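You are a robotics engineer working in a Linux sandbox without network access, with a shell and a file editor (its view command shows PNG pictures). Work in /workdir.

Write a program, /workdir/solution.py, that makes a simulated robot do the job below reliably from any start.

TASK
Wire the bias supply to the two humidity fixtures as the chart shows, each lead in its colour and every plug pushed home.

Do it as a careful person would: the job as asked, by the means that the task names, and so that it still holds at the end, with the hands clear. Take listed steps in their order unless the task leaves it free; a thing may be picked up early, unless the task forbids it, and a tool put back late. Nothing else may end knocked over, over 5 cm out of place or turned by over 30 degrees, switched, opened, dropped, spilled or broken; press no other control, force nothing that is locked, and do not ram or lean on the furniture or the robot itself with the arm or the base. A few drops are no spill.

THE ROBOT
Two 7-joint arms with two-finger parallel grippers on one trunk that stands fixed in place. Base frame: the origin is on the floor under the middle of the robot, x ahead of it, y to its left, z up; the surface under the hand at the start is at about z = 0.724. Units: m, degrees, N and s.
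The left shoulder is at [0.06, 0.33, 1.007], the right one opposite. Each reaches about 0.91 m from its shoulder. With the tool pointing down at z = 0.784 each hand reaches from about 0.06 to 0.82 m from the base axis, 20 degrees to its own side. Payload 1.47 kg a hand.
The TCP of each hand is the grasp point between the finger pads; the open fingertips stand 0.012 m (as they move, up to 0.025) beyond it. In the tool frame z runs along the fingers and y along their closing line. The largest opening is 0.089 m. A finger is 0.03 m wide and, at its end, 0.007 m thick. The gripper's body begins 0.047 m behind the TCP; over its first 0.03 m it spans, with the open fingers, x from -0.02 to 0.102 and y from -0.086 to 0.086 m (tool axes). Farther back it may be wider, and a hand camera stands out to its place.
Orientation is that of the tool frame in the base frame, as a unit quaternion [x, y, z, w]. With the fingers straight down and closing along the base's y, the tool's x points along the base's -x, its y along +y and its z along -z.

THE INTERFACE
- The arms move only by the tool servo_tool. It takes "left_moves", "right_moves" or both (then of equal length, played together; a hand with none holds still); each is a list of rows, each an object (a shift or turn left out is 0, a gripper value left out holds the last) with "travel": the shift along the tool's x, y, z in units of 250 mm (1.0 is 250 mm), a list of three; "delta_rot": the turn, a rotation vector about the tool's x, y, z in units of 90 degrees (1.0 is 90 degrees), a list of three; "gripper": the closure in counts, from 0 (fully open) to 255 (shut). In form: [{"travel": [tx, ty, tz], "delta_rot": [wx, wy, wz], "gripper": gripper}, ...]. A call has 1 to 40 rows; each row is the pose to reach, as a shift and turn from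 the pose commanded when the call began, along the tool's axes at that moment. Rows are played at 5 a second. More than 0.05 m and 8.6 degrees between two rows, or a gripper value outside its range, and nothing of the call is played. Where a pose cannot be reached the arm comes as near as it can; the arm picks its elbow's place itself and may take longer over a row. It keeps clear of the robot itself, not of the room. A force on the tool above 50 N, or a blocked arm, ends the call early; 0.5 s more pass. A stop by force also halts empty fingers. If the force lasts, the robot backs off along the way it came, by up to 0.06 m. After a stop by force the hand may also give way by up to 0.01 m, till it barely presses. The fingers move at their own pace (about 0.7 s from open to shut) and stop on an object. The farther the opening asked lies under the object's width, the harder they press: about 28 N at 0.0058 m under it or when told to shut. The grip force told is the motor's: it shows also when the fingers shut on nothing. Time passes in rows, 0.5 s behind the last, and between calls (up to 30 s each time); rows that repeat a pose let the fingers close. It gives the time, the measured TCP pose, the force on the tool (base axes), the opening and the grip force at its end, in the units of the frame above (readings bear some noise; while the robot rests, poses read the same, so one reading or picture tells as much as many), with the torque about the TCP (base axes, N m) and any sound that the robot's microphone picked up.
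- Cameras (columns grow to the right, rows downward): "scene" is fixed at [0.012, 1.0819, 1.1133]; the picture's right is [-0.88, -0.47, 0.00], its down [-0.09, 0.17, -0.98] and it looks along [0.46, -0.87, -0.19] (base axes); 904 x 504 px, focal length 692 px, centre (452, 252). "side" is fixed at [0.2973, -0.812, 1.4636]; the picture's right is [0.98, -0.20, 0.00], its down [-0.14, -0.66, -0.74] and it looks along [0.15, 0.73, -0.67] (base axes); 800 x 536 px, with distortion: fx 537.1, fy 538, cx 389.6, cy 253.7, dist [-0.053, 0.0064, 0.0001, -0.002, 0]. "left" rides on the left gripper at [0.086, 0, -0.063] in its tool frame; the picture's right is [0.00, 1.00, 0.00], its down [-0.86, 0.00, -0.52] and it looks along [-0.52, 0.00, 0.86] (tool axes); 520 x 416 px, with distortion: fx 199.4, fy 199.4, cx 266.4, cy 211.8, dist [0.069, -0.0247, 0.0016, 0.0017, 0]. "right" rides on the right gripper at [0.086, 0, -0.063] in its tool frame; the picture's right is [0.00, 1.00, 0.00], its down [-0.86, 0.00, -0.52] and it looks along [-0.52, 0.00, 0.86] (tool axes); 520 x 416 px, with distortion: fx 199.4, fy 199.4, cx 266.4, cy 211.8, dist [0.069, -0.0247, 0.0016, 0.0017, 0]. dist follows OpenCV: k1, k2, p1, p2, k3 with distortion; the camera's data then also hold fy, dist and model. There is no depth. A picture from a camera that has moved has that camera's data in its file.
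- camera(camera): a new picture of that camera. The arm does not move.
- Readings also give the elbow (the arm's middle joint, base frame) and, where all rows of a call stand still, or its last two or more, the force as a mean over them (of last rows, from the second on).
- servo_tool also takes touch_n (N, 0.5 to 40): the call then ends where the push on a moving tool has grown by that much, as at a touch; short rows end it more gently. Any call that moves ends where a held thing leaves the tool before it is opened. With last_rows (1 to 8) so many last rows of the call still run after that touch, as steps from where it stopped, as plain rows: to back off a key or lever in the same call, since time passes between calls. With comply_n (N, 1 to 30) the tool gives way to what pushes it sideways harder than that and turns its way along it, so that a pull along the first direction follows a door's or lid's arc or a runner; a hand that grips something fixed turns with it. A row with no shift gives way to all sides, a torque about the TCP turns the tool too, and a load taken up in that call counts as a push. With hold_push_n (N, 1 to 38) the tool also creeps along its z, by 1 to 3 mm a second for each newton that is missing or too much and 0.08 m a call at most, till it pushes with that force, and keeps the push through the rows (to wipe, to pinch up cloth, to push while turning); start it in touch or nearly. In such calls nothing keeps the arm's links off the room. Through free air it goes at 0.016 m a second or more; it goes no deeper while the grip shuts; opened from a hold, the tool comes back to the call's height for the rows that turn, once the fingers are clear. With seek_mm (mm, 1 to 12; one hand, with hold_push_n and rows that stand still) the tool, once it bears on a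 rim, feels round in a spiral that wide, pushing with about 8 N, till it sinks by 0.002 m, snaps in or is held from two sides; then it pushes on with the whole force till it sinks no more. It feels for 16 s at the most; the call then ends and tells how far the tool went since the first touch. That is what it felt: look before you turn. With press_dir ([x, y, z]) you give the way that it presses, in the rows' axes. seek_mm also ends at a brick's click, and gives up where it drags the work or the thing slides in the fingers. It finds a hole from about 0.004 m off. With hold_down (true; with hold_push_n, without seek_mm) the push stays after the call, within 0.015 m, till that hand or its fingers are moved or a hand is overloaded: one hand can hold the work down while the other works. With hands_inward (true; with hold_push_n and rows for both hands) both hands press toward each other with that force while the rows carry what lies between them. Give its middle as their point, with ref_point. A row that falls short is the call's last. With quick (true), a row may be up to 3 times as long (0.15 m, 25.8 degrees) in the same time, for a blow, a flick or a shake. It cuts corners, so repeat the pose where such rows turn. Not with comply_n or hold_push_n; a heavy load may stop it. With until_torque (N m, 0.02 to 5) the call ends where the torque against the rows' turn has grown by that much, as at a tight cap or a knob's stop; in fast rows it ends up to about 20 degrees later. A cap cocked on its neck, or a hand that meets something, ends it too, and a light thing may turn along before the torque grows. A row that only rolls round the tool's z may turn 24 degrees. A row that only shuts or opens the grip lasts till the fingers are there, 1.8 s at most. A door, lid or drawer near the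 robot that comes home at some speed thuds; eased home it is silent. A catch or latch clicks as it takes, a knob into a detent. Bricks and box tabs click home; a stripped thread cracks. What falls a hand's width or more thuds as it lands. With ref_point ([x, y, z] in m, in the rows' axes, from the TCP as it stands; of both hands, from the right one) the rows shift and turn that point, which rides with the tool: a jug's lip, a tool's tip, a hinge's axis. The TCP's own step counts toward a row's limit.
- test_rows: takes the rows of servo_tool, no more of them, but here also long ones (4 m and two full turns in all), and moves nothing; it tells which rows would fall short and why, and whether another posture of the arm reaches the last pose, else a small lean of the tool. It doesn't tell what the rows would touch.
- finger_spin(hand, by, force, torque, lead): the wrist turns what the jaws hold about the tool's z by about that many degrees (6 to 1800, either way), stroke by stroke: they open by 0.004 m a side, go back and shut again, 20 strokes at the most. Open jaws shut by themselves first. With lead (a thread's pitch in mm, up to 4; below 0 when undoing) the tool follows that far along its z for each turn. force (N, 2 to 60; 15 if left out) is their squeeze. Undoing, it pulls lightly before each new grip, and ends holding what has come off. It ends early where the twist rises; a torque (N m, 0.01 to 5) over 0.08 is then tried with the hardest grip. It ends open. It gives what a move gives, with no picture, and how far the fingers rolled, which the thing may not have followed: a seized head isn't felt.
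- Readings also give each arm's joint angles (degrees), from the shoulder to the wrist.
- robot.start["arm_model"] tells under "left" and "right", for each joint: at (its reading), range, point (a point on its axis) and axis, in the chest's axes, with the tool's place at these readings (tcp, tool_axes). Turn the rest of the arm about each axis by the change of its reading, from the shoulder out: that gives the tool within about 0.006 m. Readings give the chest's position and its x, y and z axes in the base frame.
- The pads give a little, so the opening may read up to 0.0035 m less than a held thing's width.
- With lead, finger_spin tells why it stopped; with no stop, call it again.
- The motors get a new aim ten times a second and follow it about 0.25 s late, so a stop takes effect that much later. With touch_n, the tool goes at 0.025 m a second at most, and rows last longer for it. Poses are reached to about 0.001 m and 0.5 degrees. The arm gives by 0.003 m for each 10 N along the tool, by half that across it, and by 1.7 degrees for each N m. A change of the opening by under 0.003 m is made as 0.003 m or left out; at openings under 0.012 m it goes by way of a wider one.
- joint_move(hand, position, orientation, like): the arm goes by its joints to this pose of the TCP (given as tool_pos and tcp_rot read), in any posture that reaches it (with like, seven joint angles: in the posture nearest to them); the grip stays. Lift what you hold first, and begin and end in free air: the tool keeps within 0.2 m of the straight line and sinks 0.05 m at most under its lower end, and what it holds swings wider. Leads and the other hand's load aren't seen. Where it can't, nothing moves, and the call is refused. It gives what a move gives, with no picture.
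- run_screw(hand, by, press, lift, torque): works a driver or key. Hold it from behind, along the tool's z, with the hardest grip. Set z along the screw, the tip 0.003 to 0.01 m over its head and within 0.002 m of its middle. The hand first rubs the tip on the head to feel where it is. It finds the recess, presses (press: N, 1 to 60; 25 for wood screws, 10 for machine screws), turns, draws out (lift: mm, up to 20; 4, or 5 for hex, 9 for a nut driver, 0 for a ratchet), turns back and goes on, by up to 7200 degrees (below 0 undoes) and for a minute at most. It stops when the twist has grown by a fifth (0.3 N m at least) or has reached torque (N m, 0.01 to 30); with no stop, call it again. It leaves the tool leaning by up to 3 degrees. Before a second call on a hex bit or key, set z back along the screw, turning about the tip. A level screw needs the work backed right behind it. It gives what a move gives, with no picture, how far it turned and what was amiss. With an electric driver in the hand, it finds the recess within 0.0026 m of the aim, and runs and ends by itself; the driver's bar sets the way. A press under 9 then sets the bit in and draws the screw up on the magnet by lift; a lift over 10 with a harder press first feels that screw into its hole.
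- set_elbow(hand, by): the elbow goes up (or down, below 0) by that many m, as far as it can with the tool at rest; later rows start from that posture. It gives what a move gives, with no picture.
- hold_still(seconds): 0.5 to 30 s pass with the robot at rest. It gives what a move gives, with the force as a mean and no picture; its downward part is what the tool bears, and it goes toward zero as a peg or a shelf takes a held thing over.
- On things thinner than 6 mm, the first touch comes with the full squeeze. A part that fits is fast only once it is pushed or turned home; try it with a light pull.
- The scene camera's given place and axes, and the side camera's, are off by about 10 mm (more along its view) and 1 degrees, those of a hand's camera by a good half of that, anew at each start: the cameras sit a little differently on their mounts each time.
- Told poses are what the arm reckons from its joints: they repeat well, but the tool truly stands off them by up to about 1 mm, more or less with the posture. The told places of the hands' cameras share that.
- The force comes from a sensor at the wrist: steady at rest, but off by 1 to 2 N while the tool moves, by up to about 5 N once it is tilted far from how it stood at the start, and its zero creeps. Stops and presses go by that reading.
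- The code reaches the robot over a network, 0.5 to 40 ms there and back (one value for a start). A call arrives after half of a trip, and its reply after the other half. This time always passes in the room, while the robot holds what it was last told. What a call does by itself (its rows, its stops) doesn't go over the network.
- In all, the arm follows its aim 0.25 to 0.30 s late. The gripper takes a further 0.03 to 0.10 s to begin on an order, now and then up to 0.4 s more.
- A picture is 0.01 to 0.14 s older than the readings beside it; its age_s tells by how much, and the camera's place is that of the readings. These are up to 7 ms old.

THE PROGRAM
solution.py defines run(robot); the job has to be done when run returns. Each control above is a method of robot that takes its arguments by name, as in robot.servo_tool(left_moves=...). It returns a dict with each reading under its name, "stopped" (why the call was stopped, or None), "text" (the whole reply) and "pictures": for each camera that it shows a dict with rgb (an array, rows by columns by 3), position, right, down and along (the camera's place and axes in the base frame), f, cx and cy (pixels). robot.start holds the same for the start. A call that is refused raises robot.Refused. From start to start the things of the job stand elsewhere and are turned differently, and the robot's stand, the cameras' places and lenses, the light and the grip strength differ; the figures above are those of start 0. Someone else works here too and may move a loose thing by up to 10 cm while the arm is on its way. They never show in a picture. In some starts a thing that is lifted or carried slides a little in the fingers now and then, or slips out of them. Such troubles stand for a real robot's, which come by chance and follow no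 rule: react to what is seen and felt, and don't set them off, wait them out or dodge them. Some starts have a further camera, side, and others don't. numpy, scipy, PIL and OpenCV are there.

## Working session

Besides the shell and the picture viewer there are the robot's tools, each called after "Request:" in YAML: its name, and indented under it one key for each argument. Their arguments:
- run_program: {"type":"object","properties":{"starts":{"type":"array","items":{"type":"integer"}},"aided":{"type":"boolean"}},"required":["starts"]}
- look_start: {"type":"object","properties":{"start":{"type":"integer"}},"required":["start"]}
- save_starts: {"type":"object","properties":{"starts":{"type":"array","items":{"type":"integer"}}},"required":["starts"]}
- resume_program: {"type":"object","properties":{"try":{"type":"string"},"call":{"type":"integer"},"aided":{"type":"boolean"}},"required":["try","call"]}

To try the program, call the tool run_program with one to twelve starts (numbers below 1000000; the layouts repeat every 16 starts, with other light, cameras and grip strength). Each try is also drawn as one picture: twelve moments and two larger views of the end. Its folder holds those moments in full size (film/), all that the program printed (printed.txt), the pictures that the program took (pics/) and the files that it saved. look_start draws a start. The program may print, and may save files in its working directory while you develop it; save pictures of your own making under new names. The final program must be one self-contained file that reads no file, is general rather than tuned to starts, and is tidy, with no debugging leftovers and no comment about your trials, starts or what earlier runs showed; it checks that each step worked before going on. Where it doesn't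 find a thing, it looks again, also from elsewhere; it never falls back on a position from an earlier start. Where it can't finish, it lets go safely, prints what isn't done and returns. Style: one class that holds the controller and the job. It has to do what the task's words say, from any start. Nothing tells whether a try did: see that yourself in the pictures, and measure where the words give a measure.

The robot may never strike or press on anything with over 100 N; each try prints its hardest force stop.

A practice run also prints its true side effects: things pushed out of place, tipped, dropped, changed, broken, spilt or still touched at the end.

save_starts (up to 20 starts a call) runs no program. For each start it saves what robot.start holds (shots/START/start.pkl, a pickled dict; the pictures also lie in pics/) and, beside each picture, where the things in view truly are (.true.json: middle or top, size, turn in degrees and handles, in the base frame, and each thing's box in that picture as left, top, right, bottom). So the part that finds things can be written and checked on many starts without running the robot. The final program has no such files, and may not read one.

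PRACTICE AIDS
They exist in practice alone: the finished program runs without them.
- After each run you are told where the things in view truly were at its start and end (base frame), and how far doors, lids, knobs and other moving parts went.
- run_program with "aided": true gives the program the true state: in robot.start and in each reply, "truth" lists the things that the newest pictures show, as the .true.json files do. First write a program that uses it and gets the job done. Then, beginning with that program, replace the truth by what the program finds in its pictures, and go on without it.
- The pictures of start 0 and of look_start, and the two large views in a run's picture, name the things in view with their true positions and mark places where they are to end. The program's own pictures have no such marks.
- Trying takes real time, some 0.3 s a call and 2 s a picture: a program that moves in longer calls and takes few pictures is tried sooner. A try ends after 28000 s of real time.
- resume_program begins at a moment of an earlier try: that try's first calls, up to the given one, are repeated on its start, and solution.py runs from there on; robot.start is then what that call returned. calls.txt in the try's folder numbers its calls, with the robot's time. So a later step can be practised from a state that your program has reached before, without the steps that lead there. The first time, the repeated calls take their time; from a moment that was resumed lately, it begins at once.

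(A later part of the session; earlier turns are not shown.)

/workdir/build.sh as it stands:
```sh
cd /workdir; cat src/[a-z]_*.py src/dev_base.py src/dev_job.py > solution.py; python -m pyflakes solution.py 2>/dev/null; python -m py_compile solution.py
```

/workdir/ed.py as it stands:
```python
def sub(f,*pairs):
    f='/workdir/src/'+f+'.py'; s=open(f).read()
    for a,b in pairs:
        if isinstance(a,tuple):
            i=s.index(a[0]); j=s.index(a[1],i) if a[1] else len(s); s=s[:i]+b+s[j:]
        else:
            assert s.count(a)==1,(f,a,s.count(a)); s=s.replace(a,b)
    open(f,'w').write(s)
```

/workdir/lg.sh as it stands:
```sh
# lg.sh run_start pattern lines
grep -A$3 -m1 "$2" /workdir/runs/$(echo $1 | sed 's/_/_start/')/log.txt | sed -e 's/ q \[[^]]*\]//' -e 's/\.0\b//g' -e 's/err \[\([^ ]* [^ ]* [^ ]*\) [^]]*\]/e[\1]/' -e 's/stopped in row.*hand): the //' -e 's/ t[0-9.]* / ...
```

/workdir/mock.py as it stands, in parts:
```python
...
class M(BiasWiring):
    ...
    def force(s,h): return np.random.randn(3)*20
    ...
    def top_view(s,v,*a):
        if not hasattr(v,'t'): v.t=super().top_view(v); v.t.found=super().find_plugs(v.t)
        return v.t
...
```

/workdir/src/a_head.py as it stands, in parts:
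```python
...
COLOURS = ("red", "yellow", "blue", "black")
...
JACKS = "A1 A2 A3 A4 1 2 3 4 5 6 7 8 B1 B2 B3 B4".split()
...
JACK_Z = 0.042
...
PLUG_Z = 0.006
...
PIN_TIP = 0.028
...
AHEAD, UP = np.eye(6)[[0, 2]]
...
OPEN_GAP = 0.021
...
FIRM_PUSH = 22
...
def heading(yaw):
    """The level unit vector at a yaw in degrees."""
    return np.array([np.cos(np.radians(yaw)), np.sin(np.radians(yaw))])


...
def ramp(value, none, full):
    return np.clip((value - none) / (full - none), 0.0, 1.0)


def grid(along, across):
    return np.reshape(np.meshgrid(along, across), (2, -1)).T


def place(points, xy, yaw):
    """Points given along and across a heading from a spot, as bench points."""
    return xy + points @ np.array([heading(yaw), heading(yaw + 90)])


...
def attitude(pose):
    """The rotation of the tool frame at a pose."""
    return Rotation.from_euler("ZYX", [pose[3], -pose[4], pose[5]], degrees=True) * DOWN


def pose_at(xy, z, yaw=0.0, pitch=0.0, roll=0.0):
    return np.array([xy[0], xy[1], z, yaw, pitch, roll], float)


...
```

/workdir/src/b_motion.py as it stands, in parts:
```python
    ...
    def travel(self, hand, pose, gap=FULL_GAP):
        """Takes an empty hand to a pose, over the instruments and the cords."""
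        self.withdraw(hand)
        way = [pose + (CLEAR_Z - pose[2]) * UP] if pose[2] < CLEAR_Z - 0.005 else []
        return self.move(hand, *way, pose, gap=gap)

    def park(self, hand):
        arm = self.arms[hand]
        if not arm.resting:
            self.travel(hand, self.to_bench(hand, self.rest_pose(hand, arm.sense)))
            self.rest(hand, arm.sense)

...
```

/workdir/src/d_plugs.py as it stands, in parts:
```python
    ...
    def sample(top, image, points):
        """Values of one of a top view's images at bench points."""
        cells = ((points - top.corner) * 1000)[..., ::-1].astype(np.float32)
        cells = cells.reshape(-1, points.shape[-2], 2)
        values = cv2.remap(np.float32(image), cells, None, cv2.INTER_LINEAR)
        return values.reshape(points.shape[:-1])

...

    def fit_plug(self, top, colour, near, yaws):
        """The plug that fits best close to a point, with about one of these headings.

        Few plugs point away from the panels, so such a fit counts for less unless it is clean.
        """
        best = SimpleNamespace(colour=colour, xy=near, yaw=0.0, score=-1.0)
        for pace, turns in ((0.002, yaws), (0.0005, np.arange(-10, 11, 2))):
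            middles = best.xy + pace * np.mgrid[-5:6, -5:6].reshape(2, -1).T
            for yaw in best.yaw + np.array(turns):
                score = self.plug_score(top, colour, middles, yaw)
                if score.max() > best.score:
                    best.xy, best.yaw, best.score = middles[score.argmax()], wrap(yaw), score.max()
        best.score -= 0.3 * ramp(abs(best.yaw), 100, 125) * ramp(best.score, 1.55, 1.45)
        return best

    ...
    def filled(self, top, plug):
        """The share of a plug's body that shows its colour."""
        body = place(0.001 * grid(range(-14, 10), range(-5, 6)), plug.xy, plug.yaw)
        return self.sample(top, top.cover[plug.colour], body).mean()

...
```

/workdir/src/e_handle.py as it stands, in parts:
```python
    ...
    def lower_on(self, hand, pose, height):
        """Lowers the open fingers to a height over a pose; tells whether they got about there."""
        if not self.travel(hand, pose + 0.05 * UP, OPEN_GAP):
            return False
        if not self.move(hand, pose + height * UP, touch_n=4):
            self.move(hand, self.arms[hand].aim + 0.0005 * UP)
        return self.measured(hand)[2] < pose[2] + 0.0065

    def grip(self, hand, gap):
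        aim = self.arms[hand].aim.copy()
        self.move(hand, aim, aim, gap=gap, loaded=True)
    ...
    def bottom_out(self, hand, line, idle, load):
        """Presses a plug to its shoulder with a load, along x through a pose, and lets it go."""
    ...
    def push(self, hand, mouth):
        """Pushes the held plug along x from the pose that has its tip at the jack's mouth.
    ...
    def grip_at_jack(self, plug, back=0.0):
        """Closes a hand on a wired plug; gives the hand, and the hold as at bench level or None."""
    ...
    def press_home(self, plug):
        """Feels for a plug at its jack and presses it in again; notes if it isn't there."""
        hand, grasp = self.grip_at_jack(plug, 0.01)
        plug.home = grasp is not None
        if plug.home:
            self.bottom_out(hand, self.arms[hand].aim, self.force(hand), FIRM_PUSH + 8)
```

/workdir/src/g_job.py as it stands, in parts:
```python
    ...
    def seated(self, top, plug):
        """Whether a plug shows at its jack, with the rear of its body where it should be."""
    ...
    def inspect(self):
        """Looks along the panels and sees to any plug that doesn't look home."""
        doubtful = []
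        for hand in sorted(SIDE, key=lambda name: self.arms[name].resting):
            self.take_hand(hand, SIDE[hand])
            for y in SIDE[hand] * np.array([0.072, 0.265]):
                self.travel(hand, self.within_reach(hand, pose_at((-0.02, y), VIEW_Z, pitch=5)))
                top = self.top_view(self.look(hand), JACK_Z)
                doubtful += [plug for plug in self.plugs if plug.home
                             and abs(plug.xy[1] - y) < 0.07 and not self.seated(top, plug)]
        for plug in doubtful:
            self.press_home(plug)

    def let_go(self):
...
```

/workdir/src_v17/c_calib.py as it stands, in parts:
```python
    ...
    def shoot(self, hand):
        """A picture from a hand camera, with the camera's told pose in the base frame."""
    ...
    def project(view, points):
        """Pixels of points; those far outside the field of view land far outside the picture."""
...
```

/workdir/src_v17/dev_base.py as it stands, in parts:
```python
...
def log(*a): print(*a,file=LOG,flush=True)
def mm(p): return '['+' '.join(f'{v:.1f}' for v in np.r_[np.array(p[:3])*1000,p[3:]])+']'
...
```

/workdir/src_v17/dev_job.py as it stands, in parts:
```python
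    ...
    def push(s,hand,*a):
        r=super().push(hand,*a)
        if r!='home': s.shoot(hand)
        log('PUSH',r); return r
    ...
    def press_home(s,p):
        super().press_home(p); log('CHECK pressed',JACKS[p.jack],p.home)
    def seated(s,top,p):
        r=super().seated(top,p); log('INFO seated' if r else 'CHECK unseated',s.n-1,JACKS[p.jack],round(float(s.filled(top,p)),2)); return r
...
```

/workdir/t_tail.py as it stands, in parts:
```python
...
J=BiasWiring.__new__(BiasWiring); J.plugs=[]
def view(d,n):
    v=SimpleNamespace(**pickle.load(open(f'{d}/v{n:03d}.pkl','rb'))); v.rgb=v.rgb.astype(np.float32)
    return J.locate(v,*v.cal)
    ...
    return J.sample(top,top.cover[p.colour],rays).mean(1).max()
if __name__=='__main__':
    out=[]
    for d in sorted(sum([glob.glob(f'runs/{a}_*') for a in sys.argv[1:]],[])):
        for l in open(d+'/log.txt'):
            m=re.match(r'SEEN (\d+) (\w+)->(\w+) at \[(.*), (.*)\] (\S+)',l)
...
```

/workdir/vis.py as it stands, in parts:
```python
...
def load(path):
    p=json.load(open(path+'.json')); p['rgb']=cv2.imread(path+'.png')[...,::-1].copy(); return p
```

```bash
cd /workdir && cp -r src src_v24 && python - <<'EOF'
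from ed import sub
sub('d_plugs', ('''    def fit_plug(self, top, colour, near, yaws):
        """The plug that fits best close to a point, with about one of these headings.

        Few plugs point away from the panels, so such a fit counts for less unless it is clean.
        """
''', '''    def dead_end(self, top, xy, yaw):
        """How surely no cord leads on from the end of a plug that lies toward a yaw."""
        end, ray = xy + PIN_TIP * heading(yaw), grid(np.arange(0.006, 0.015, 0.002), (0,))
        rays = np.array([place(ray, end, yaw + turn) for turn in range(-120, 121, 10)])
        things = sum(self.sample(top, top.cover[colour], rays) for colour in COLOURS)
        return ramp(things.mean(1).max(), 0.18, 0.08)

    def fit_plug(self, top, colour, near, yaws):
        """The plug that fits best close to a point, with about one of these headings.

        A fit with a cord at its pin may be the wrong way round. It counts for less if it has none
        at its boot, or if it is not clean and points away from the panels.
        """
'''),
('''        best.score -= 0.3 * ramp(abs(best.yaw), 100, 125) * ramp(best.score, 1.55, 1.45)
''', '''        backward = ramp(abs(best.yaw), 100, 125) * ramp(best.score, 1.55, 1.45)
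        pin, boot = (self.dead_end(top, best.xy, best.yaw + turn) for turn in (0, 180))
        best.score -= 0.3 * (1 - pin) * max(boot, backward)
'''))
sub('e_handle', ('''        """Lowers the open fingers to a height over a pose; tells whether they got about there."""
        if not self.travel(hand, pose + 0.05 * UP, OPEN_GAP):
            return False
''', '''        """Lowers the open fingers to a height over a pose; tells whether they got about there.

        An arm that falls short sets out again from its rest, in case its elbow has wandered.
        """
        if not self.travel(hand, pose + 0.05 * UP, OPEN_GAP):
            self.park(hand)
            if not self.travel(hand, pose + 0.05 * UP, OPEN_GAP):
                return False
'''),
('''        """Feels for a plug at its jack and presses it in again; notes if it isn't there."""
        hand, grasp = self.grip_at_jack(plug, 0.01)
        plug.home = grasp is not None
        if plug.home:
            self.bottom_out(hand, self.arms[hand].aim, self.force(hand), FIRM_PUSH + 8)
''', '''        """Feels for a plug at its jack and presses it in again; tells whether it got hold."""
        for back in (0.01, 0.002):
            hand, grasp = self.grip_at_jack(plug, back)
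            if grasp is not None:
                self.bottom_out(hand, self.arms[hand].aim, self.force(hand), FIRM_PUSH + 8)
                return True
        return False
'''))
sub('g_job', ('''                doubtful += [plug for plug in self.plugs if plug.home
                             and abs(plug.xy[1] - y) < 0.07 and not self.seated(top, plug)]
        for plug in doubtful:
            self.press_home(plug)
''', '''                doubtful += [(plug, self.filled(top, plug)) for plug in self.plugs if plug.home
                             and abs(plug.xy[1] - y) < 0.07 and not self.seated(top, plug)]
        for plug, shown in doubtful:
            plug.home = self.press_home(plug) or shown > 0.9
'''))
sub('dev_job', ('''        r=super().push(hand,*a)
''','''        s.shoot(hand); log('INFO held',s.n-1,*s.held,mm(a[0]))
        r=super().push(hand,*a)
'''),
('''        super().press_home(p); log('CHECK pressed',JACKS[p.jack],p.home)
''','''        r=super().press_home(p); log('CHECK pressed',JACKS[p.jack],r); return r
    def insert(s,hand,plug,grasp):
        s.held=(plug.colour,JACKS[plug.jack],round(float(np.linalg.norm(plug.xy-grasp[:2])),4),round(float(grasp[2]),4),float(grasp[4])); return super().insert(hand,plug,grasp)
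'''))
EOF
cat > t_tail3.py <<'EOF'
from t_tail import *
n=0
for r in pickle.load(open('tail.pkl','rb')):
    if r[7]>0.7:
        top=J.top_view(view(r[0],r[1])); f=J.fit_plug(top,r[2],np.array(r[4:6]),[r[6]]); g=J.fit_plug(top,r[2],np.array(r[4:6]),[r[6]+180]); n+=1
        if (g.score>f.score-0.1 or f.score<r[8]-0.02) and not ('14349' in r[0] and r[1]>80): print(r[0][5:],r[1:4],np.round([r[6],r[8],r[12],f.score,g.score],2))
print(n)
EOF
python t_tail3.py; sh build.sh; timeout 400 python mock.py 0.2 014_100 2>&1 | tail -1
```

```text
019_start200 (50, 'blue', '6') [-134.      0.95    1.08    0.95    1.08]
019_start200 (51, 'blue', '6') [-136.      0.93    1.08    0.93    1.08]
019_start200 (52, 'blue', '6') [-138.      0.95    1.01    0.95    1.01]
019_start200 (54, 'blue', '6') [-142.      0.98    1.      0.98    1.  ]
019_start200 (74, 'blue', '6') [-34.     1.03   0.7    0.73   1.  ]
019_start200 (75, 'blue', '6') [-158.      0.73    0.81    0.73    0.81]
019_start200 (83, 'blue', '6') [-156.      0.73    0.68    0.73    0.68]
019_start200 (84, 'blue', '6') [-156.      0.77    0.68    0.77    0.68]
019_start200 (92, 'blue', '6') [-156.      0.8     0.76    0.8     0.76]
019_start200 (94, 'blue', '6') [-156.      0.85    0.75    0.85    0.75]
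019_start200 (95, 'blue', '6') [-156.      0.84    0.8     0.84    0.8 ]
019_start211 (49, 'blue', 'B2') [140.     0.67   0.91   0.67   0.91]
025_start14349 (55, 'yellow', '3') [48.    1.16  1.08  0.86  1.38]
025_start14349 (57, 'yellow', '3') [8.   1.26 1.11 0.96 1.41]
025_start14349 (59, 'yellow', '3') [-2.    1.2   1.15  0.9   1.45]
025_start14349 (61, 'yellow', '3') [-26.     1.2    1.14   0.9    1.44]
025_start14349 (63, 'yellow', '3') [0.   1.22 1.22 1.21 1.47]
025_start14349 (66, 'yellow', '3') [-12.     1.2    1.15   0.9    1.45]
025_start14349 (68, 'yellow', '3') [-4.    1.31  1.14  1.13  1.44]
1086
014_100 9
```

Request:
run_program:
  starts: [4099,13324,14349,30004,40001,40018,40037,40054,40071,40088,40105,40123]

```text
start 4099: the program ran to its end; ended at 982 s after 594 calls; force stops 1, the hardest at 50 N; side effects: none; picture: runs/026_start4099/film.png
truly, at the start (base frame, m): red test lead middle [0.389, 0.303, 0.717]; red banana plug middle [0.498, 0.355, 0.72], turned -78.0 degrees; red banana plug middle [0.51, 0.3, 0.72], turned -78.0 degrees; black test lead middle [0.322, 0.011, 0.718]; black banana plug middle [0.431, 0.085, 0.72], turned -68.0 degrees; black banana plug middle [0.441, 0.03, 0.72], turned -69.0 degrees; yellow test lead middle [0.279, 0.117, 0.717]; yellow banana plug middle [0.387, 0.178, 0.72], turned -73.0 degrees; yellow banana plug middle [0.403, 0.125, 0.72], turned -73.0 degrees; blue test lead middle [0.339, -0.055, 0.718]; blue banana plug middle [0.447, -0.018, 0.72], turned -84.0 degrees; blue banana plug middle [0.465, -0.069, 0.72], turned -84.0 degrees; yellow test lead middle [0.321, -0.294, 0.717]; yellow banana plug middle [0.441, -0.301, 0.72], turned -106.0 degrees; yellow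 banana plug middle [0.426, -0.355, 0.72], turned -106.0 degrees; blue test lead middle [0.428, -0.283, 0.718]
truly, at the end (base frame, m): red test lead middle [0.438, 0.137, 0.734]; red banana plug middle [0.534, 0.243, 0.756], turned -84.0 degrees; red banana plug middle [0.552, 0.051, 0.756], turned -85.0 degrees; black test lead middle [0.434, 0.099, 0.734]; black banana plug middle [0.538, 0.207, 0.756], turned -85.0 degrees; black banana plug middle [0.556, 0.015, 0.756], turned -85.0 degrees; yellow test lead middle [0.46, 0.029, 0.736]; yellow banana plug middle [0.541, 0.171, 0.756], turned -84.0 degrees; yellow banana plug middle [0.566, -0.092, 0.756], turned -85.0 degrees; blue test lead middle [0.466, -0.005, 0.736]; blue banana plug middle [0.544, 0.135, 0.756], turned -84.0 degrees; blue banana plug middle [0.569, -0.128, 0.756], turned -85.0 degrees; yellow test lead middle [0.482, -0.162, 0.737]; yellow banana plug middle [0.559, -0.021, 0.756], turned -84.0 degrees; yellow banana plug middle [0.584, -0.285, 0.756], turned -85.0 degrees; blue test lead middle [0.476, -0.196, 0.74]

start 13324: the program ran to its end; ended at 872 s after 539 calls; force stops 0; side effects: none; picture: runs/026_start13324/film.png
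truly, at the start (base frame, m): red test lead middle [0.44, 0.354, 0.725]; red banana plug middle [0.56, 0.336, 0.728], turned -112.0 degrees; red banana plug middle [0.539, 0.284, 0.728], turned -112.0 degrees; black test lead middle [0.383, 0.066, 0.726]; black banana plug middle [0.507, 0.093, 0.728], turned -90.0 degrees; black banana plug middle [0.507, 0.036, 0.728], turned -93.0 degrees; yellow test lead middle [0.396, 0.126, 0.725]; yellow banana plug middle [0.493, 0.204, 0.728], turned -64.0 degrees; yellow banana plug middle [0.517, 0.154, 0.728], turned -67.0 degrees; blue test lead middle [0.426, -0.079, 0.725]; blue banana plug middle [0.528, -0.012, 0.728], turned -70.0 degrees; blue banana plug middle [0.546, -0.065, 0.728], turned -70.0 degrees; yellow test lead middle [0.478, -0.384, 0.726]; yellow banana plug middle [0.578, -0.316, 0.728], turned -67.0 degrees; yellow banana plug middle [0.598, -0.368, 0.728], turned -72.0 degrees; blue test lead middle [0.468, -0.257, 0.725]
truly, at the end (base frame, m): red test lead middle [0.49, 0.123, 0.746]; red banana plug middle [0.582, 0.235, 0.764], turned -81.0 degrees; red banana plug middle [0.61, 0.044, 0.764], turned -82.0 degrees; black test lead middle [0.49, 0.087, 0.74]; black banana plug middle [0.587, 0.199, 0.764], turned -81.0 degrees; black banana plug middle [0.615, 0.009, 0.764], turned -82.0 degrees; yellow test lead middle [0.52, 0.024, 0.746]; yellow banana plug middle [0.592, 0.164, 0.764], turned -81.0 degrees; yellow banana plug middle [0.631, -0.098, 0.764], turned -79.0 degrees; blue test lead middle [0.527, -0.016, 0.744]; blue banana plug middle [0.598, 0.128, 0.764], turned -81.0 degrees; blue banana plug middle [0.637, -0.134, 0.764], turned -82.0 degrees; yellow test lead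 middle [0.558, -0.169, 0.758]; yellow banana plug middle [0.62, -0.027, 0.764], turned 99.0 degrees; yellow banana plug middle [0.659, -0.289, 0.764], turned 98.0 degrees; blue test lead middle [0.546, -0.208, 0.744]

start 14349: the program ran to its end; ended at 917 s after 546 calls; force stops 0; side effects: none; picture: runs/026_start14349/film.png
truly, at the start (base frame, m): red test lead middle [0.376, 0.27, 0.721]; red banana plug middle [0.476, 0.34, 0.724], turned -69.0 degrees; red banana plug middle [0.496, 0.287, 0.724], turned -69.0 degrees; black test lead middle [0.386, -0.011, 0.721]; black banana plug middle [0.487, 0.066, 0.724], turned -65.0 degrees; black banana plug middle [0.51, 0.015, 0.724], turned -65.0 degrees; yellow test lead middle [0.439, 0.095, 0.721]; yellow banana plug middle [0.538, 0.17, 0.724], turned -66.0 degrees; yellow banana plug middle [0.56, 0.119, 0.724], turned -66.0 degrees; blue test lead middle [0.434, -0.107, 0.721]; blue banana plug middle [0.525, -0.026, 0.724], turned -62.0 degrees; blue banana plug middle [0.551, -0.076, 0.724], turned -59.0 degrees; yellow test lead middle [0.503, -0.439, 0.721]; yellow banana plug middle [0.569, -0.338, 0.724], turned -47.0 degrees; yellow banana plug middle [0.608, -0.379, 0.724], turned -47.0 degrees; blue test lead middle [0.5, -0.331, 0.721]
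truly, at the end (base frame, m): red test lead middle [0.492, 0.115, 0.742]; red banana plug middle [0.574, 0.235, 0.76], turned -77.0 degrees; red banana plug middle [0.618, 0.048, 0.76], turned -77.0 degrees; black test lead middle [0.495, 0.08, 0.738]; black banana plug middle [0.582, 0.2, 0.76], turned -77.0 degrees; black banana plug middle [0.626, 0.013, 0.76], turned -77.0 degrees; yellow test lead middle [0.529, 0.021, 0.744]; yellow banana plug middle [0.59, 0.165, 0.76], turned -77.0 degrees; yellow banana plug middle [0.651, -0.093, 0.76], turned -75.0 degrees; blue test lead middle [0.561, -0.04, 0.751]; blue banana plug middle [0.599, 0.13, 0.76], turned 105.0 degrees; blue banana plug middle [0.659, -0.128, 0.76], turned 103.0 degrees; yellow test lead middle [0.581, -0.166, 0.747]; yellow banana plug middle [0.635, -0.023, 0.76], turned -77.0 degrees; yellow banana plug middle [0.695, -0.28, 0.76], turned -77.0 degrees; blue test lead middle [0.576, -0.21, 0.738]

start 30004: the program ran to its end; ended at 1576 s after 857 calls; force stops 0; side effects: none; picture: runs/026_start30004/film.png
truly, at the start (base frame, m): red test lead middle [0.346, 0.328, 0.73]; red banana plug middle [0.467, 0.317, 0.734], turned -109.0 degrees; red banana plug middle [0.448, 0.264, 0.734], turned -109.0 degrees; black test lead middle [0.397, 0.03, 0.73]; black banana plug middle [0.502, 0.1, 0.734], turned -69.0 degrees; black banana plug middle [0.522, 0.048, 0.734], turned -69.0 degrees; yellow test lead middle [0.354, 0.174, 0.73]; yellow banana plug middle [0.476, 0.197, 0.734], turned -92.0 degrees; yellow banana plug middle [0.474, 0.141, 0.734], turned -93.0 degrees; blue test lead middle [0.458, -0.045, 0.73]; blue banana plug middle [0.569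, 0.006, 0.734], turned -79.0 degrees; blue banana plug middle [0.579, -0.049, 0.734], turned -79.0 degrees; yellow test lead middle [0.419, -0.385, 0.73]; yellow banana plug middle [0.511, -0.306, 0.734], turned -62.0 degrees; yellow banana plug middle [0.535, -0.357, 0.734], turned -58.0 degrees; blue test lead middle [0.51, -0.362, 0.731]
truly, at the end (base frame, m): red test lead middle [0.509, 0.144, 0.752]; red banana plug middle [0.603, 0.246, 0.77], turned -83.0 degrees; red banana plug middle [0.626, 0.054, 0.77], turned -82.0 degrees; black test lead middle [0.507, 0.1, 0.746]; black banana plug middle [0.607, 0.21, 0.77], turned -83.0 degrees; black banana plug middle [0.631, 0.019, 0.77], turned -83.0 degrees; yellow test lead middle [0.537, 0.032, 0.747]; yellow banana plug middle [0.612, 0.174, 0.77], turned -83.0 degrees; yellow banana plug middle [0.644, -0.089, 0.77], turned -83.0 degrees; blue test lead middle [0.543, -0.004, 0.747]; blue banana plug middle [0.616, 0.139, 0.77], turned -83.0 degrees; blue banana plug middle [0.649, -0.124, 0.77], turned -83.0 degrees; yellow test lead middle [0.565, -0.155, 0.753]; yellow banana plug middle [0.635, -0.017, 0.77], turned -83.0 degrees; yellow banana plug middle [0.668, -0.28, 0.77], turned -83.0 degrees; blue test lead middle [0.582, -0.195, 0.77]

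start 40001: the program ran to its end; ended at 678 s after 432 calls; force stops 0; side effects: none; picture: runs/026_start40001/film.png
truly, at the start (base frame, m): red test lead middle [0.388, 0.206, 0.713]; red banana plug middle [0.465, 0.3, 0.716], turned -52.0 degrees; red banana plug middle [0.498, 0.255, 0.716], turned -53.0 degrees; black test lead middle [0.429, -0.008, 0.713]; black banana plug middle [0.522, 0.067, 0.716], turned -76.0 degrees; black banana plug middle [0.557, 0.022, 0.716], turned -61.0 degrees; yellow test lead middle [0.316, 0.108, 0.713]; yellow banana plug middle [0.43, 0.157, 0.716], turned -73.0 degrees; yellow banana plug middle [0.438, 0.109, 0.716], turned -81.0 degrees; blue test lead middle [0.418, -0.05, 0.714]; blue banana plug middle [0.539, -0.042, 0.717], turned -96.0 degrees; blue banana plug middle [0.53, -0.089, 0.716], turned -98.0 degrees; yellow test lead middle [0.405, -0.395, 0.713]; yellow banana plug middle [0.507, -0.331, 0.716], turned -72.0 degrees; yellow banana plug middle [0.525, -0.385, 0.716], turned -72.0 degrees; blue test lead middle [0.42, -0.244, 0.713]
truly, at the end (base frame, m): red test lead middle [0.487, 0.114, 0.734]; red banana plug middle [0.589, 0.217, 0.753], turned -87.0 degrees; red banana plug middle [0.599, 0.024, 0.752], turned -87.0 degrees; black test lead middle [0.483, 0.078, 0.729]; black banana plug middle [0.591, 0.181, 0.752], turned -87.0 degrees; black banana plug middle [0.601, -0.011, 0.752], turned -87.0 degrees; yellow test lead middle [0.504, 0.008, 0.733]; yellow banana plug middle [0.593, 0.145, 0.752], turned -87.0 degrees; yellow banana plug middle [0.606, -0.119, 0.752], turned -87.0 degrees; blue test lead middle [0.51, -0.028, 0.731]; blue banana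 plug middle [0.594, 0.109, 0.752], turned -87.0 degrees; blue banana plug middle [0.608, -0.155, 0.752], turned -87.0 degrees; yellow test lead middle [0.518, -0.185, 0.735]; yellow banana plug middle [0.603, -0.048, 0.752], turned -87.0 degrees; yellow banana plug middle [0.616, -0.312, 0.752], turned -87.0 degrees; blue test lead middle [0.512, -0.22, 0.731]

start 40018: the program ran to its end; ended at 758 s after 465 calls; force stops 0; side effects: none; picture: runs/026_start40018/film.png
truly, at the start (base frame, m): red test lead middle [0.376, 0.308, 0.728]; red banana plug middle [0.498, 0.308, 0.731], turned -104.0 degrees; red banana plug middle [0.484, 0.253, 0.731], turned -104.0 degrees; black test lead middle [0.325, 0.092, 0.728]; black banana plug middle [0.449, 0.121, 0.731], turned -89.0 degrees; black banana plug middle [0.45, 0.065, 0.731], turned -89.0 degrees; yellow test lead middle [0.278, 0.186, 0.728]; yellow banana plug middle [0.399, 0.212, 0.731], turned -91.0 degrees; yellow banana plug middle [0.399, 0.156, 0.731], turned -91.0 degrees; blue test lead middle [0.358, -0.047, 0.728]; blue banana plug middle [0.472, -0.005, 0.731], turned -84.0 degrees; blue banana plug middle [0.479, -0.061, 0.731], turned -84.0 degrees; yellow test lead middle [0.313, -0.355, 0.728]; yellow banana plug middle [0.418, -0.291, 0.731], turned -73.0 degrees; yellow banana plug middle [0.431, -0.347, 0.731], turned -72.0 degrees; blue test lead middle [0.396, -0.296, 0.728]
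truly, at the end (base frame, m): red test lead middle [0.436, 0.145, 0.748]; red banana plug middle [0.534, 0.251, 0.767], turned -85.0 degrees; red banana plug middle [0.551, 0.059, 0.767], turned -85.0 degrees; black test lead middle [0.434, 0.109, 0.743]; black banana plug middle [0.537, 0.216, 0.767], turned -85.0 degrees; black banana plug middle [0.554, 0.023, 0.767], turned -85.0 degrees; yellow test lead middle [0.457, 0.039, 0.747]; yellow banana plug middle [0.54, 0.18, 0.767], turned -85.0 degrees; yellow banana plug middle [0.564, -0.084, 0.767], turned -85.0 degrees; blue test lead middle [0.465, 0.004, 0.747]; blue banana plug middle [0.543, 0.144, 0.767], turned -85.0 degrees; blue banana plug middle [0.567, -0.12, 0.767], turned -85.0 degrees; yellow test lead middle [0.478, -0.153, 0.75]; yellow banana plug middle [0.558, -0.013, 0.767], turned -85.0 degrees; yellow banana plug middle [0.581, -0.276, 0.767], turned -85.0 degrees; blue test lead middle [0.473, -0.189, 0.745]

start 40037: the program ran to its end; ended at 949 s after 577 calls; force stops 0; side effects: none; picture: runs/026_start40037/film.png
truly, at the start (base frame, m): red test lead middle [0.461, 0.24, 0.725]; red banana plug middle [0.582, 0.23, 0.729], turned -108.0 degrees; red banana plug middle [0.565, 0.177, 0.729], turned -108.0 degrees; black test lead middle [0.498, 0.057, 0.725]; black banana plug middle [0.622, 0.084, 0.729], turned -91.0 degrees; black banana plug middle [0.621, 0.028, 0.729], turned -91.0 degrees; yellow test lead middle [0.549, 0.21, 0.727]; yellow banana plug middle [0.673, 0.208, 0.729], turned -108.0 degrees; yellow banana plug middle [0.656, 0.155, 0.729], turned -108.0 degrees; blue test lead middle [0.519, -0.025, 0.726]; blue banana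 plug middle [0.64, -0.026, 0.729], turned -104.0 degrees; blue banana plug middle [0.626, -0.08, 0.729], turned -104.0 degrees; yellow test lead middle [0.414, -0.298, 0.726]; yellow banana plug middle [0.535, -0.299, 0.729], turned -104.0 degrees; yellow banana plug middle [0.521, -0.354, 0.729], turned -104.0 degrees; blue test lead middle [0.421, -0.195, 0.725]
truly, at the end (base frame, m): red test lead middle [0.6, 0.135, 0.746]; red banana plug middle [0.722, 0.21, 0.765], turned -100.0 degrees; red banana plug middle [0.688, 0.02, 0.765], turned -100.0 degrees; black test lead middle [0.587, 0.098, 0.742]; black banana plug middle [0.716, 0.175, 0.765], turned -100.0 degrees; black banana plug middle [0.681, -0.015, 0.765], turned -100.0 degrees; yellow test lead middle [0.6, 0.015, 0.75]; yellow banana plug middle [0.662, -0.122, 0.765], turned -100.0 degrees; yellow banana plug middle [0.709, 0.139, 0.765], turned -100.0 degrees; blue test lead middle [0.59, -0.01, 0.743]; blue banana plug middle [0.703, 0.104, 0.765], turned -100.0 degrees; blue banana plug middle [0.656, -0.157, 0.765], turned -100.0 degrees; yellow test lead middle [0.56, -0.165, 0.75]; yellow banana plug middle [0.675, -0.051, 0.765], turned -100.0 degrees; yellow banana plug middle [0.628, -0.311, 0.765], turned -100.0 degrees; blue test lead middle [0.547, -0.197, 0.744]

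start 40054: the program ran to its end; ended at 1154 s after 688 calls; force stops 0; side effects: none; picture: runs/026_start40054/film.png
truly, at the start (base frame, m): red test lead middle [0.484, 0.283, 0.714]; red banana plug middle [0.6, 0.249, 0.718], turned -120.0 degrees; red banana plug middle [0.573, 0.201, 0.718], turned -120.0 degrees; black test lead middle [0.409, 0.048, 0.714]; black banana plug middle [0.536, 0.032, 0.718], turned -109.0 degrees; black banana plug middle [0.517, -0.02, 0.718], turned -109.0 degrees; yellow test lead middle [0.474, 0.079, 0.715]; yellow banana plug middle [0.592, 0.116, 0.718], turned -85.0 degrees; yellow banana plug middle [0.597, 0.061, 0.718], turned -85.0 degrees; blue test lead middle [0.44, -0.053, 0.714]; blue banana plug middle [0.56, -0.068, 0.718], turned -111.0 degrees; blue banana plug middle [0.54, -0.121, 0.718], turned -111.0 degrees; yellow test lead middle [0.302, -0.341, 0.714]; yellow banana plug middle [0.422, -0.36, 0.718], turned -113.0 degrees; yellow banana plug middle [0.4, -0.412, 0.718], turned -113.0 degrees; blue test lead middle [0.338, -0.242, 0.715]
truly, at the end (base frame, m): red test lead middle [0.537, 0.076, 0.734]; red banana plug middle [0.662, 0.146, 0.754], turned -103.0 degrees; red banana plug middle [0.619, -0.042, 0.754], turned -103.0 degrees; black test lead middle [0.522, 0.039, 0.73]; black banana plug middle [0.654, 0.111, 0.754], turned -103.0 degrees; black banana plug middle [0.611, -0.077, 0.754], turned -103.0 degrees; yellow test lead middle [0.524, -0.032, 0.734]; yellow banana plug middle [0.646, 0.076, 0.754], turned -103.0 degrees; yellow banana plug middle [0.587, -0.183, 0.754], turned -103.0 degrees; blue test lead middle [0.519, -0.066, 0.734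]; blue banana plug middle [0.638, 0.041, 0.754], turned -103.0 degrees; blue banana plug middle [0.579, -0.218, 0.754], turned -103.0 degrees; yellow test lead middle [0.484, -0.223, 0.737]; yellow banana plug middle [0.603, -0.112, 0.754], turned -103.0 degrees; yellow banana plug middle [0.544, -0.371, 0.754], turned -103.0 degrees; blue test lead middle [0.47, -0.253, 0.73]

start 40071: the program ran to its end; ended at 813 s after 486 calls; force stops 0; side effects: none; picture: runs/026_start40071/film.png
truly, at the start (base frame, m): red test lead middle [0.389, 0.204, 0.722]; red banana plug middle [0.504, 0.24, 0.725], turned -86.0 degrees; red banana plug middle [0.508, 0.184, 0.725], turned -86.0 degrees; black test lead middle [0.463, 0.074, 0.722]; black banana plug middle [0.586, 0.043, 0.725], turned -117.0 degrees; black banana plug middle [0.561, -0.007, 0.725], turned -117.0 degrees; yellow test lead middle [0.469, 0.204, 0.726]; yellow banana plug middle [0.576, 0.146, 0.725], turned -132.0 degrees; yellow banana plug middle [0.538, 0.104, 0.725], turned -132.0 degrees; blue test lead middle [0.393, -0.079, 0.722]; blue banana plug middle [0.513, -0.061, 0.725], turned -95.0 degrees; blue banana plug middle [0.508, -0.116, 0.725], turned -95.0 degrees; yellow test lead middle [0.382, -0.34, 0.722]; yellow banana plug middle [0.502, -0.354, 0.725], turned -110.0 degrees; yellow banana plug middle [0.483, -0.406, 0.725], turned -110.0 degrees; blue test lead middle [0.344, -0.226, 0.722]
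truly, at the end (base frame, m): red test lead middle [0.53, 0.089, 0.742]; red banana plug middle [0.652, 0.164, 0.761], turned -100.0 degrees; red banana plug middle [0.617, -0.026, 0.761], turned -101.0 degrees; black test lead middle [0.518, 0.054, 0.737]; black banana plug middle [0.646, 0.129, 0.761], turned -100.0 degrees; black banana plug middle [0.611, -0.061, 0.761], turned -100.0 degrees; yellow test lead middle [0.521, -0.02, 0.741]; yellow banana plug middle [0.639, 0.093, 0.761], turned -100.0 degrees; yellow banana plug middle [0.591, -0.167, 0.762], turned -101.0 degrees; blue test lead middle [0.519, -0.056, 0.741]; blue banana plug middle [0.633, 0.058, 0.761], turned -100.0 degrees; blue banana plug middle [0.585, -0.203, 0.761], turned -101.0 degrees; yellow test lead middle [0.491, -0.21, 0.743]; yellow banana plug middle [0.604, -0.097, 0.761], turned -100.0 degrees; yellow banana plug middle [0.557, -0.357, 0.762], turned -101.0 degrees; blue test lead middle [0.477, -0.243, 0.738]

start 40088: the program ran to its end; ended at 888 s after 533 calls; force stops 0; side effects: none; picture: runs/026_start40088/film.png
truly, at the start (base frame, m): red test lead middle [0.612, 0.275, 0.72]; red banana plug middle [0.732, 0.261, 0.724], turned -110.0 degrees; red banana plug middle [0.713, 0.209, 0.724], turned -110.0 degrees; black test lead middle [0.437, 0.046, 0.72]; black banana plug middle [0.559, 0.006, 0.724], turned -123.0 degrees; black banana plug middle [0.528, -0.041, 0.724], turned -123.0 degrees; yellow test lead middle [0.398, 0.139, 0.72]; yellow banana plug middle [0.517, 0.107, 0.724], turned -118.0 degrees; yellow banana plug middle [0.491, 0.058, 0.724], turned -118.0 degrees; blue test lead middle [0.404, -0.122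, 0.721]; blue banana plug middle [0.521, -0.088, 0.724], turned -88.0 degrees; blue banana plug middle [0.523, -0.144, 0.724], turned -91.0 degrees; yellow test lead middle [0.286, -0.38, 0.72]; yellow banana plug middle [0.403, -0.351, 0.724], turned -89.0 degrees; yellow banana plug middle [0.404, -0.407, 0.724], turned -89.0 degrees; blue test lead middle [0.327, -0.251, 0.72]
truly, at the end (base frame, m): red test lead middle [0.536, 0.06, 0.739]; red banana plug middle [0.659, 0.133, 0.76], turned -102.0 degrees; red banana plug middle [0.62, -0.056, 0.76], turned -102.0 degrees; black test lead middle [0.522, 0.025, 0.736]; black banana plug middle [0.652, 0.098, 0.76], turned -102.0 degrees; black banana plug middle [0.613, -0.091, 0.76], turned -102.0 degrees; yellow test lead middle [0.526, -0.048, 0.74]; yellow banana plug middle [0.645, 0.063, 0.76], turned -101.0 degrees; yellow banana plug middle [0.591, -0.197, 0.76], turned -102.0 degrees; blue test lead middle [0.541, -0.088, 0.751]; blue banana plug middle [0.584, -0.232, 0.76], turned -102.0 degrees; blue banana plug middle [0.637, 0.027, 0.76], turned -101.0 degrees; yellow test lead middle [0.49, -0.237, 0.741]; yellow banana plug middle [0.605, -0.126, 0.76], turned -102.0 degrees; yellow banana plug middle [0.552, -0.386, 0.76], turned -102.0 degrees; blue test lead middle [0.473, -0.273, 0.738]

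start 40105: the program ran to its end; ended at 1043 s after 610 calls; force stops 0; side effects: none; picture: runs/026_start40105/film.png
truly, at the start (base frame, m): red test lead middle [0.529, 0.209, 0.721]; red banana plug middle [0.628, 0.279, 0.724], turned -68.0 degrees; red banana plug middle [0.649, 0.227, 0.724], turned -68.0 degrees; black test lead middle [0.37, 0.005, 0.721]; black banana plug middle [0.511, 0.031, 0.724], turned -88.0 degrees; black banana plug middle [0.471, -0.015, 0.724], turned -75.0 degrees; yellow test lead middle [0.431, 0.211, 0.722]; yellow banana plug middle [0.538, 0.148, 0.724], turned -131.0 degrees; yellow banana plug middle [0.499, 0.108, 0.724], turned -134.0 degrees; blue test lead middle [0.366, -0.054, 0.722]; blue banana plug middle [0.486, -0.067, 0.724], turned -108.0 degrees; blue banana plug middle [0.468, -0.119, 0.724], turned -110.0 degrees; yellow test lead middle [0.247, -0.337, 0.72]; yellow banana plug middle [0.356, -0.283, 0.725], turned -77.0 degrees; yellow banana plug middle [0.368, -0.338, 0.724], turned -77.0 degrees; blue test lead middle [0.345, -0.275, 0.723]
truly, at the end (base frame, m): red test lead middle [0.505, 0.081, 0.741]; red banana plug middle [0.626, 0.161, 0.761], turned -99.0 degrees; red banana plug middle [0.596, -0.03, 0.76], turned -99.0 degrees; black test lead middle [0.494, 0.051, 0.738]; black banana plug middle [0.62, 0.125, 0.76], turned -99.0 degrees; black banana plug middle [0.591, -0.065, 0.76], turned -99.0 degrees; yellow test lead middle [0.517, -0.041, 0.748]; yellow banana plug middle [0.615, 0.09, 0.76], turned 81.0 degrees; yellow banana plug middle [0.574, -0.172, 0.76], turned 38.0 degrees; blue test lead middle [0.499, -0.061, 0.739]; blue banana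 plug middle [0.609, 0.054, 0.76], turned -99.0 degrees; blue banana plug middle [0.568, -0.207, 0.76], turned -99.0 degrees; yellow test lead middle [0.476, -0.219, 0.739]; yellow banana plug middle [0.585, -0.101, 0.76], turned -99.0 degrees; yellow banana plug middle [0.544, -0.363, 0.76], turned -99.0 degrees; blue test lead middle [0.465, -0.258, 0.74]

start 40123: the program ran to its end; ended at 841 s after 486 calls; force stops 0; side effects: none; picture: runs/026_start40123/film.png
truly, at the start (base frame, m): red test lead middle [0.408, 0.331, 0.717]; red banana plug middle [0.529, 0.322, 0.721], turned -107.0 degrees; red banana plug middle [0.513, 0.269, 0.721], turned -107.0 degrees; black test lead middle [0.445, 0.009, 0.717]; black banana plug middle [0.546, 0.085, 0.721], turned -66.0 degrees; black banana plug middle [0.569, 0.034, 0.721], turned -66.0 degrees; yellow test lead middle [0.432, 0.164, 0.717]; yellow banana plug middle [0.545, 0.214, 0.721], turned -79.0 degrees; yellow banana plug middle [0.556, 0.16, 0.721], turned -79.0 degrees; blue test lead middle [0.493, -0.065, 0.717]; blue banana plug middle [0.602, -0.012, 0.721], turned -78.0 degrees; blue banana plug middle [0.614, -0.067, 0.721], turned -78.0 degrees; yellow test lead middle [0.544, -0.38, 0.718]; yellow banana plug middle [0.633, -0.299, 0.721], turned -65.0 degrees; yellow banana plug middle [0.66, -0.349, 0.721], turned -65.0 degrees; blue test lead middle [0.54, -0.221, 0.717]
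truly, at the end (base frame, m): red test lead middle [0.555, 0.142, 0.735]; red banana plug middle [0.644, 0.254, 0.757], turned -80.0 degrees; red banana plug middle [0.676, 0.064, 0.757], turned -81.0 degrees; black test lead middle [0.556, 0.099, 0.734]; black banana plug middle [0.65, 0.218, 0.757], turned -80.0 degrees; black banana plug middle [0.682, 0.028, 0.757], turned -81.0 degrees; yellow test lead middle [0.583, 0.037, 0.738]; yellow banana plug middle [0.656, 0.183, 0.757], turned -80.0 degrees; yellow banana plug middle [0.699, -0.078, 0.757], turned -81.0 degrees; blue test lead middle [0.593, 0.002, 0.737]; blue banana plug middle [0.662, 0.147, 0.757], turned -80.0 degrees; blue banana plug middle [0.705, -0.114, 0.757], turned -81.0 degrees; yellow test lead middle [0.619, -0.154, 0.741]; yellow banana plug middle [0.687, -0.007, 0.757], turned -81.0 degrees; yellow banana plug middle [0.731, -0.269, 0.757], turned -81.0 degrees; blue test lead middle [0.616, -0.19, 0.736]
```

```bash
cd /workdir && python sm.py 026 | sed -E 's/S[0-9]+:([AB0-9]+)\([^)]*\)c[0-9]+/\1/g' | cut -c1-330
```

```text
== 026_start13324
yel>3 B1 pull 3 pull 3 pull 3 PICKFAIL B1 pull B1 home 3 pull 3 missed missed home True
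END 16 real 1933.290 871.8 pulls 10 grip 27 outs 0
== 026_start14349
red>7 7 pull 7 pull 7 pull 7 home B3 home True
yel>A3 5 pull A3 pull 5 pull 5 pull A3 home 5 home True
END 16 real 2164.345 917.3 pulls 12 grip 28 outs 0
== 026_start30004
bla>A2 LOST:2:35 2 pull 2 home A2 home True
red>A1 A1 home 1 PUTDOWN 1 missed missed home True
bla>8 8 home B4 nopull HOIST <#432 pop> home B4 home True
blu>4 4 pull 4 pull 4 pull B2 pull B2 home 4 PUTDOWN 4 PUTDOWN 4 HOIST <#562 pop> home LOST:4:87 4 HOIST <#605 pop> home 4 PUTDOWN 4 pull 4 PICKFAIL 4 pull 4 missed stuck PUTDOWN 4 missed missed missed missed missed PUTDOWN False
blu>4 4 missed missed missed missed missed PUTDOWN 4 missed missed home True
END 16 real 4434.254 1575.8 pulls 9 grip 28 outs 0
== 026_start40001
END 16 real 1556.241 677.7 pulls 3 grip 28 outs 0
== 026_start40018
END 16 real 1784.590 758.3 pulls 6 grip 26 outs 0
== 026_start40037
yel>A3 5 pull 5 pull A3 pull A3 pull 5 home A3 home True
blu>4 B2 home 4 missed stuck PUTDOWN 4 home True
END 16 real 2136.184 948.5 pulls 9 grip 28 outs 0
== 026_start40054
blu>4 B2 home 4 pull 4 pull 4 HOIST <#345 pop> home 4 home True
red>7 B3 pull 7 pull B3 home LOST:7:64 7 HOIST <#445 pop> home 7 pull 7 pull 7 pull 7 HOIST <#515 pop> home 7 home True
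yel>3 3 pull B1 home 3 pull 3 PUTDOWN 3 home True
CHECK unseated 91 3 1.0
CHECK pressed 3 True
END 16 real 2612.771 1153.6 pulls 15 grip 28 outs 0
== 026_start40071
yel>A3 A3 pull A3 missed home 5 home True
red>7 LOST:7:59 B3 pull 7 home B3 home True
END 16 real 1868.341 813.4 pulls 4 grip 28 outs 0
== 026_start40088
red>A1 1 pull 1 home A1 pull A1 missed home True
red>7 7 pull B3 pull B3 pull 7 home B3 home True
END 16 real 2003.250 888.0 pulls 9 grip 28 outs 0
== 026_start40105
yel>3 B1 pull B1 pull B1 pull B1 home 3 home True
blu>A4 6 pull 6 home A4 pull A4 pull A4 HOIST <#347 pop> home A4 pull A4 home True
yel>A3 5 missed stuck PUTDOWN A3 home 5 home True
bla>A2 A2 pull LOST:2:70 2 pull 2 home A2 home True
END 16 real 2448.838 1043.2 pulls 13 grip 28 outs 4
== 026_start40123
END 16 real 1883.057 841.3 pulls 7 grip 28 outs 0
== 026_start4099
red>A1 1 home A1 pull A1 missed home True
yel>A3 5 pull A3 pull <#192 stopped in row 2 (left hand): the force on the tool passed its limit at 50 N (the readings> A3 home 5 home True
bla>A2 A2 pull A2 pull 2 pull 2 home A2 home True
blu>4 B2 pull 4 pull 4 pull 4 pull 4 PICKFAIL B2 pull B2 home 4 pull 4 home True
END 16 real 2287.935 982.4 pulls 15 grip 28 outs 0
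```

```bash
cd /workdir && cat > held.py <<'EOF'
from t_tail import *
def held(runs):
    out=[]
    for d in sorted(sum([glob.glob(f'runs/{a}_*') for a in runs],[])):
        cur=None
        for l in open(d+'/log.txt'):
            m=re.match(r'INFO held (\d+) (\w+) (\w+) (\S+) (\S+) (\S+) \[(.*)\]',l)
            if m:
                mouth=np.array(m[7].split(),float); mouth[:3]/=1000
                cur=SimpleNamespace(d=d,n=int(m[1]),colour=m[2],jack=m[3],back=float(m[4]),z=float(m[5]),lean=float(m[6]),mouth=mouth,F=[],err=[])
            elif cur and l.startswith('  #') and ' F [' in l:
                cur.F.append(np.array(re.search(r' F \[(.*?)\]',l)[1].split(','),float)); cur.err.append(np.array(re.search(r'err \[(.*?)\]',l)[1].split(),float))
            elif cur and l.startswith('PUSH'):
                cur.out=l.split()[1]; out.append(cur); cur=None
    return out
def nominal(h,v,along):
    """Bench point of the plug's axis at a distance from its middle, if it sits as it was gripped."""
    local=attitude(pose_at((0,0),0,0,h.lean)).inv().apply([h.back+along,0,PLUG_Z-h.z])
    return v.tool[:3]+attitude(v.tool).apply(local)
def tile(h,marks=(),s=4):
    v=view(h.d,h.n); c=J.project(v,nominal(h,v,0.008)); x0,y0=int(c[0])-22,int(c[1])-48
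    im=cv2.resize(v.rgb[y0:y0+84,x0:x0+44],None,fx=s,fy=s,interpolation=cv2.INTER_CUBIC)
    im=np.ascontiguousarray((255*np.clip(im/200,0,1)**0.7).astype(np.uint8)[...,::-1])
    P=lambda p:tuple(np.int32(np.round((J.project(v,p)-[x0,y0]+0.5)*s)).tolist())
    for a in (0.028,0.012,-0.0162): cv2.circle(im,P(nominal(h,v,a)),2,(0,255,0),-1)
    cv2.circle(im,P(np.r_[v.jacks[JACKS.index(h.jack),:2],JACK_Z]),2,(255,0,255),-1)
    for p in marks: cv2.circle(im,P(p),2,(255,255,255),-1)
    im=np.ascontiguousarray(im[::-1,::-1]); cv2.putText(im,f'{h.d[14:]}:{h.n} {h.out[:4]}',(2,330),0,0.45,(255,255,255),1)
    cv2.putText(im,f'{h.jack} t{h.mouth[4]-h.lean:.0f} g{v.gap*1000:.1f}',(2,314),0,0.45,(255,255,255),1)
    return im
def sheet(ims,name,n=10):
    while len(ims)%n: ims.append(ims[0]*0)
    cv2.imwrite(name,np.vstack([np.hstack(ims[i:i+n]) for i in range(0,len(ims),n)]))
if __name__=='__main__':
    H=held(['026']); print(len(H),sum(h.out!='home' for h in H))
    bad=[h for i,h in enumerate(H) if h.out!='home' or H[i-1].out=='missed']
    good=[h for i,h in enumerate(H) if h.out=='home' and H[i-1].out=='home'][::19]
    sheet([tile(h) for h in (bad+good)[:40]],'held.png')
EOF
python held.py; grep -B8 -A4 "passed its limit" runs/026_start4099/log.txt | sed -e 's/\.0\b//g' -e 's/ t[0-9.]* / /' | cut -c1-210
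```

```text
224 25
  #186 l [-342.5 174.7 43.5 7 0.1 -0] err [-0 0.6 -0.3 -0.1 -0.1 0] gap 20.8/0 F [-0.3, 0, 0.1] q [-41, 15, 91, 160, -38, 25, -82]   
  #187 l [-342.5 174.7 115 7 0.1 -0] err [0.2 0.6 -0.4 -0.1 -0.1 0] gap 20.8/0 F [0, 0.1, 0.1] q [-64, 33, 118, 158, -41, 47, -78]   
  #188 l [-164.2 263.5 150 0 -20 0] err [-0.5 1.1 -0.3 0.2 -0.2 -0.1] gap 88.9/0 F [-0.4, 0.1, -0.2] q [-63, 46, 92, 129, -34, 75, -122]   
  #190 view 36 left
  found [('w', -177, 257, 26, 1.61), ('w', -195, 200, 6, 1.56), ('k', -338, 237, 100, 0.75)]
SEEN 36 yellow->A3 at [-177, 257] 26 crowd 75 cord 44
PULL ('left', 1, 0.02, '[-213.1 240 25 22]', '[-40.4 -19.7]') 0.1
  #191 l [-213.1 240 75 22 0 0] err [-0.5 0.7 -0.8 -0 -0.1 0.1] gap 20.3/0 F [-0.2, 0.1, 0.3] q [-67, 27, 94, 153, -46, 38, -86]   
  #192 l [-213.1 240 23 22 0 0] err [-0.6 -0.1 2.2 -0.2 -0.1 0] gap 20.3/0 F [0.1, -0.1, 0.3] q [-45, 26, 69, 152, -55, 29, -80]  stopped in row 2 (left hand): the force on the tool passed its limit at 50 N (th
  #193 l [-213.7 239.9 25.7 21.8 -0.1 0] err [0.1 0.2 -0.4 0 0 0] gap 20.3/0 F [-0.1, -0.1, 0.4] q [-45, 25, 69, 152, -55, 29, -80]   
  #194 l [-213.6 239.9 25.6 21.8 -0.1 0] err [0.1 0.1 -0.3 0 0 0] gap 9.1/28 F [0.1, -0, 0.4] q [-45, 25, 69, 152, -55, 29, -80]   
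  #195 l [-213.6 239.9 33.6 21.8 -0.1 0] err [0.3 0.5 0.2 0 0 0] gap 9.1/28 F [0.2, -0, 0.2] q [-49, 24, 73, 153, -52, 30, -82]   
  #196 l [-253.5 220.3 43 22 0 0] err [0.6 -0.3 0.3 0.2 -0 0] gap 9.1/27 F [0.2, -0.1, 0.2] q [-52, 22, 83, 156, -48, 30, -78]   
```

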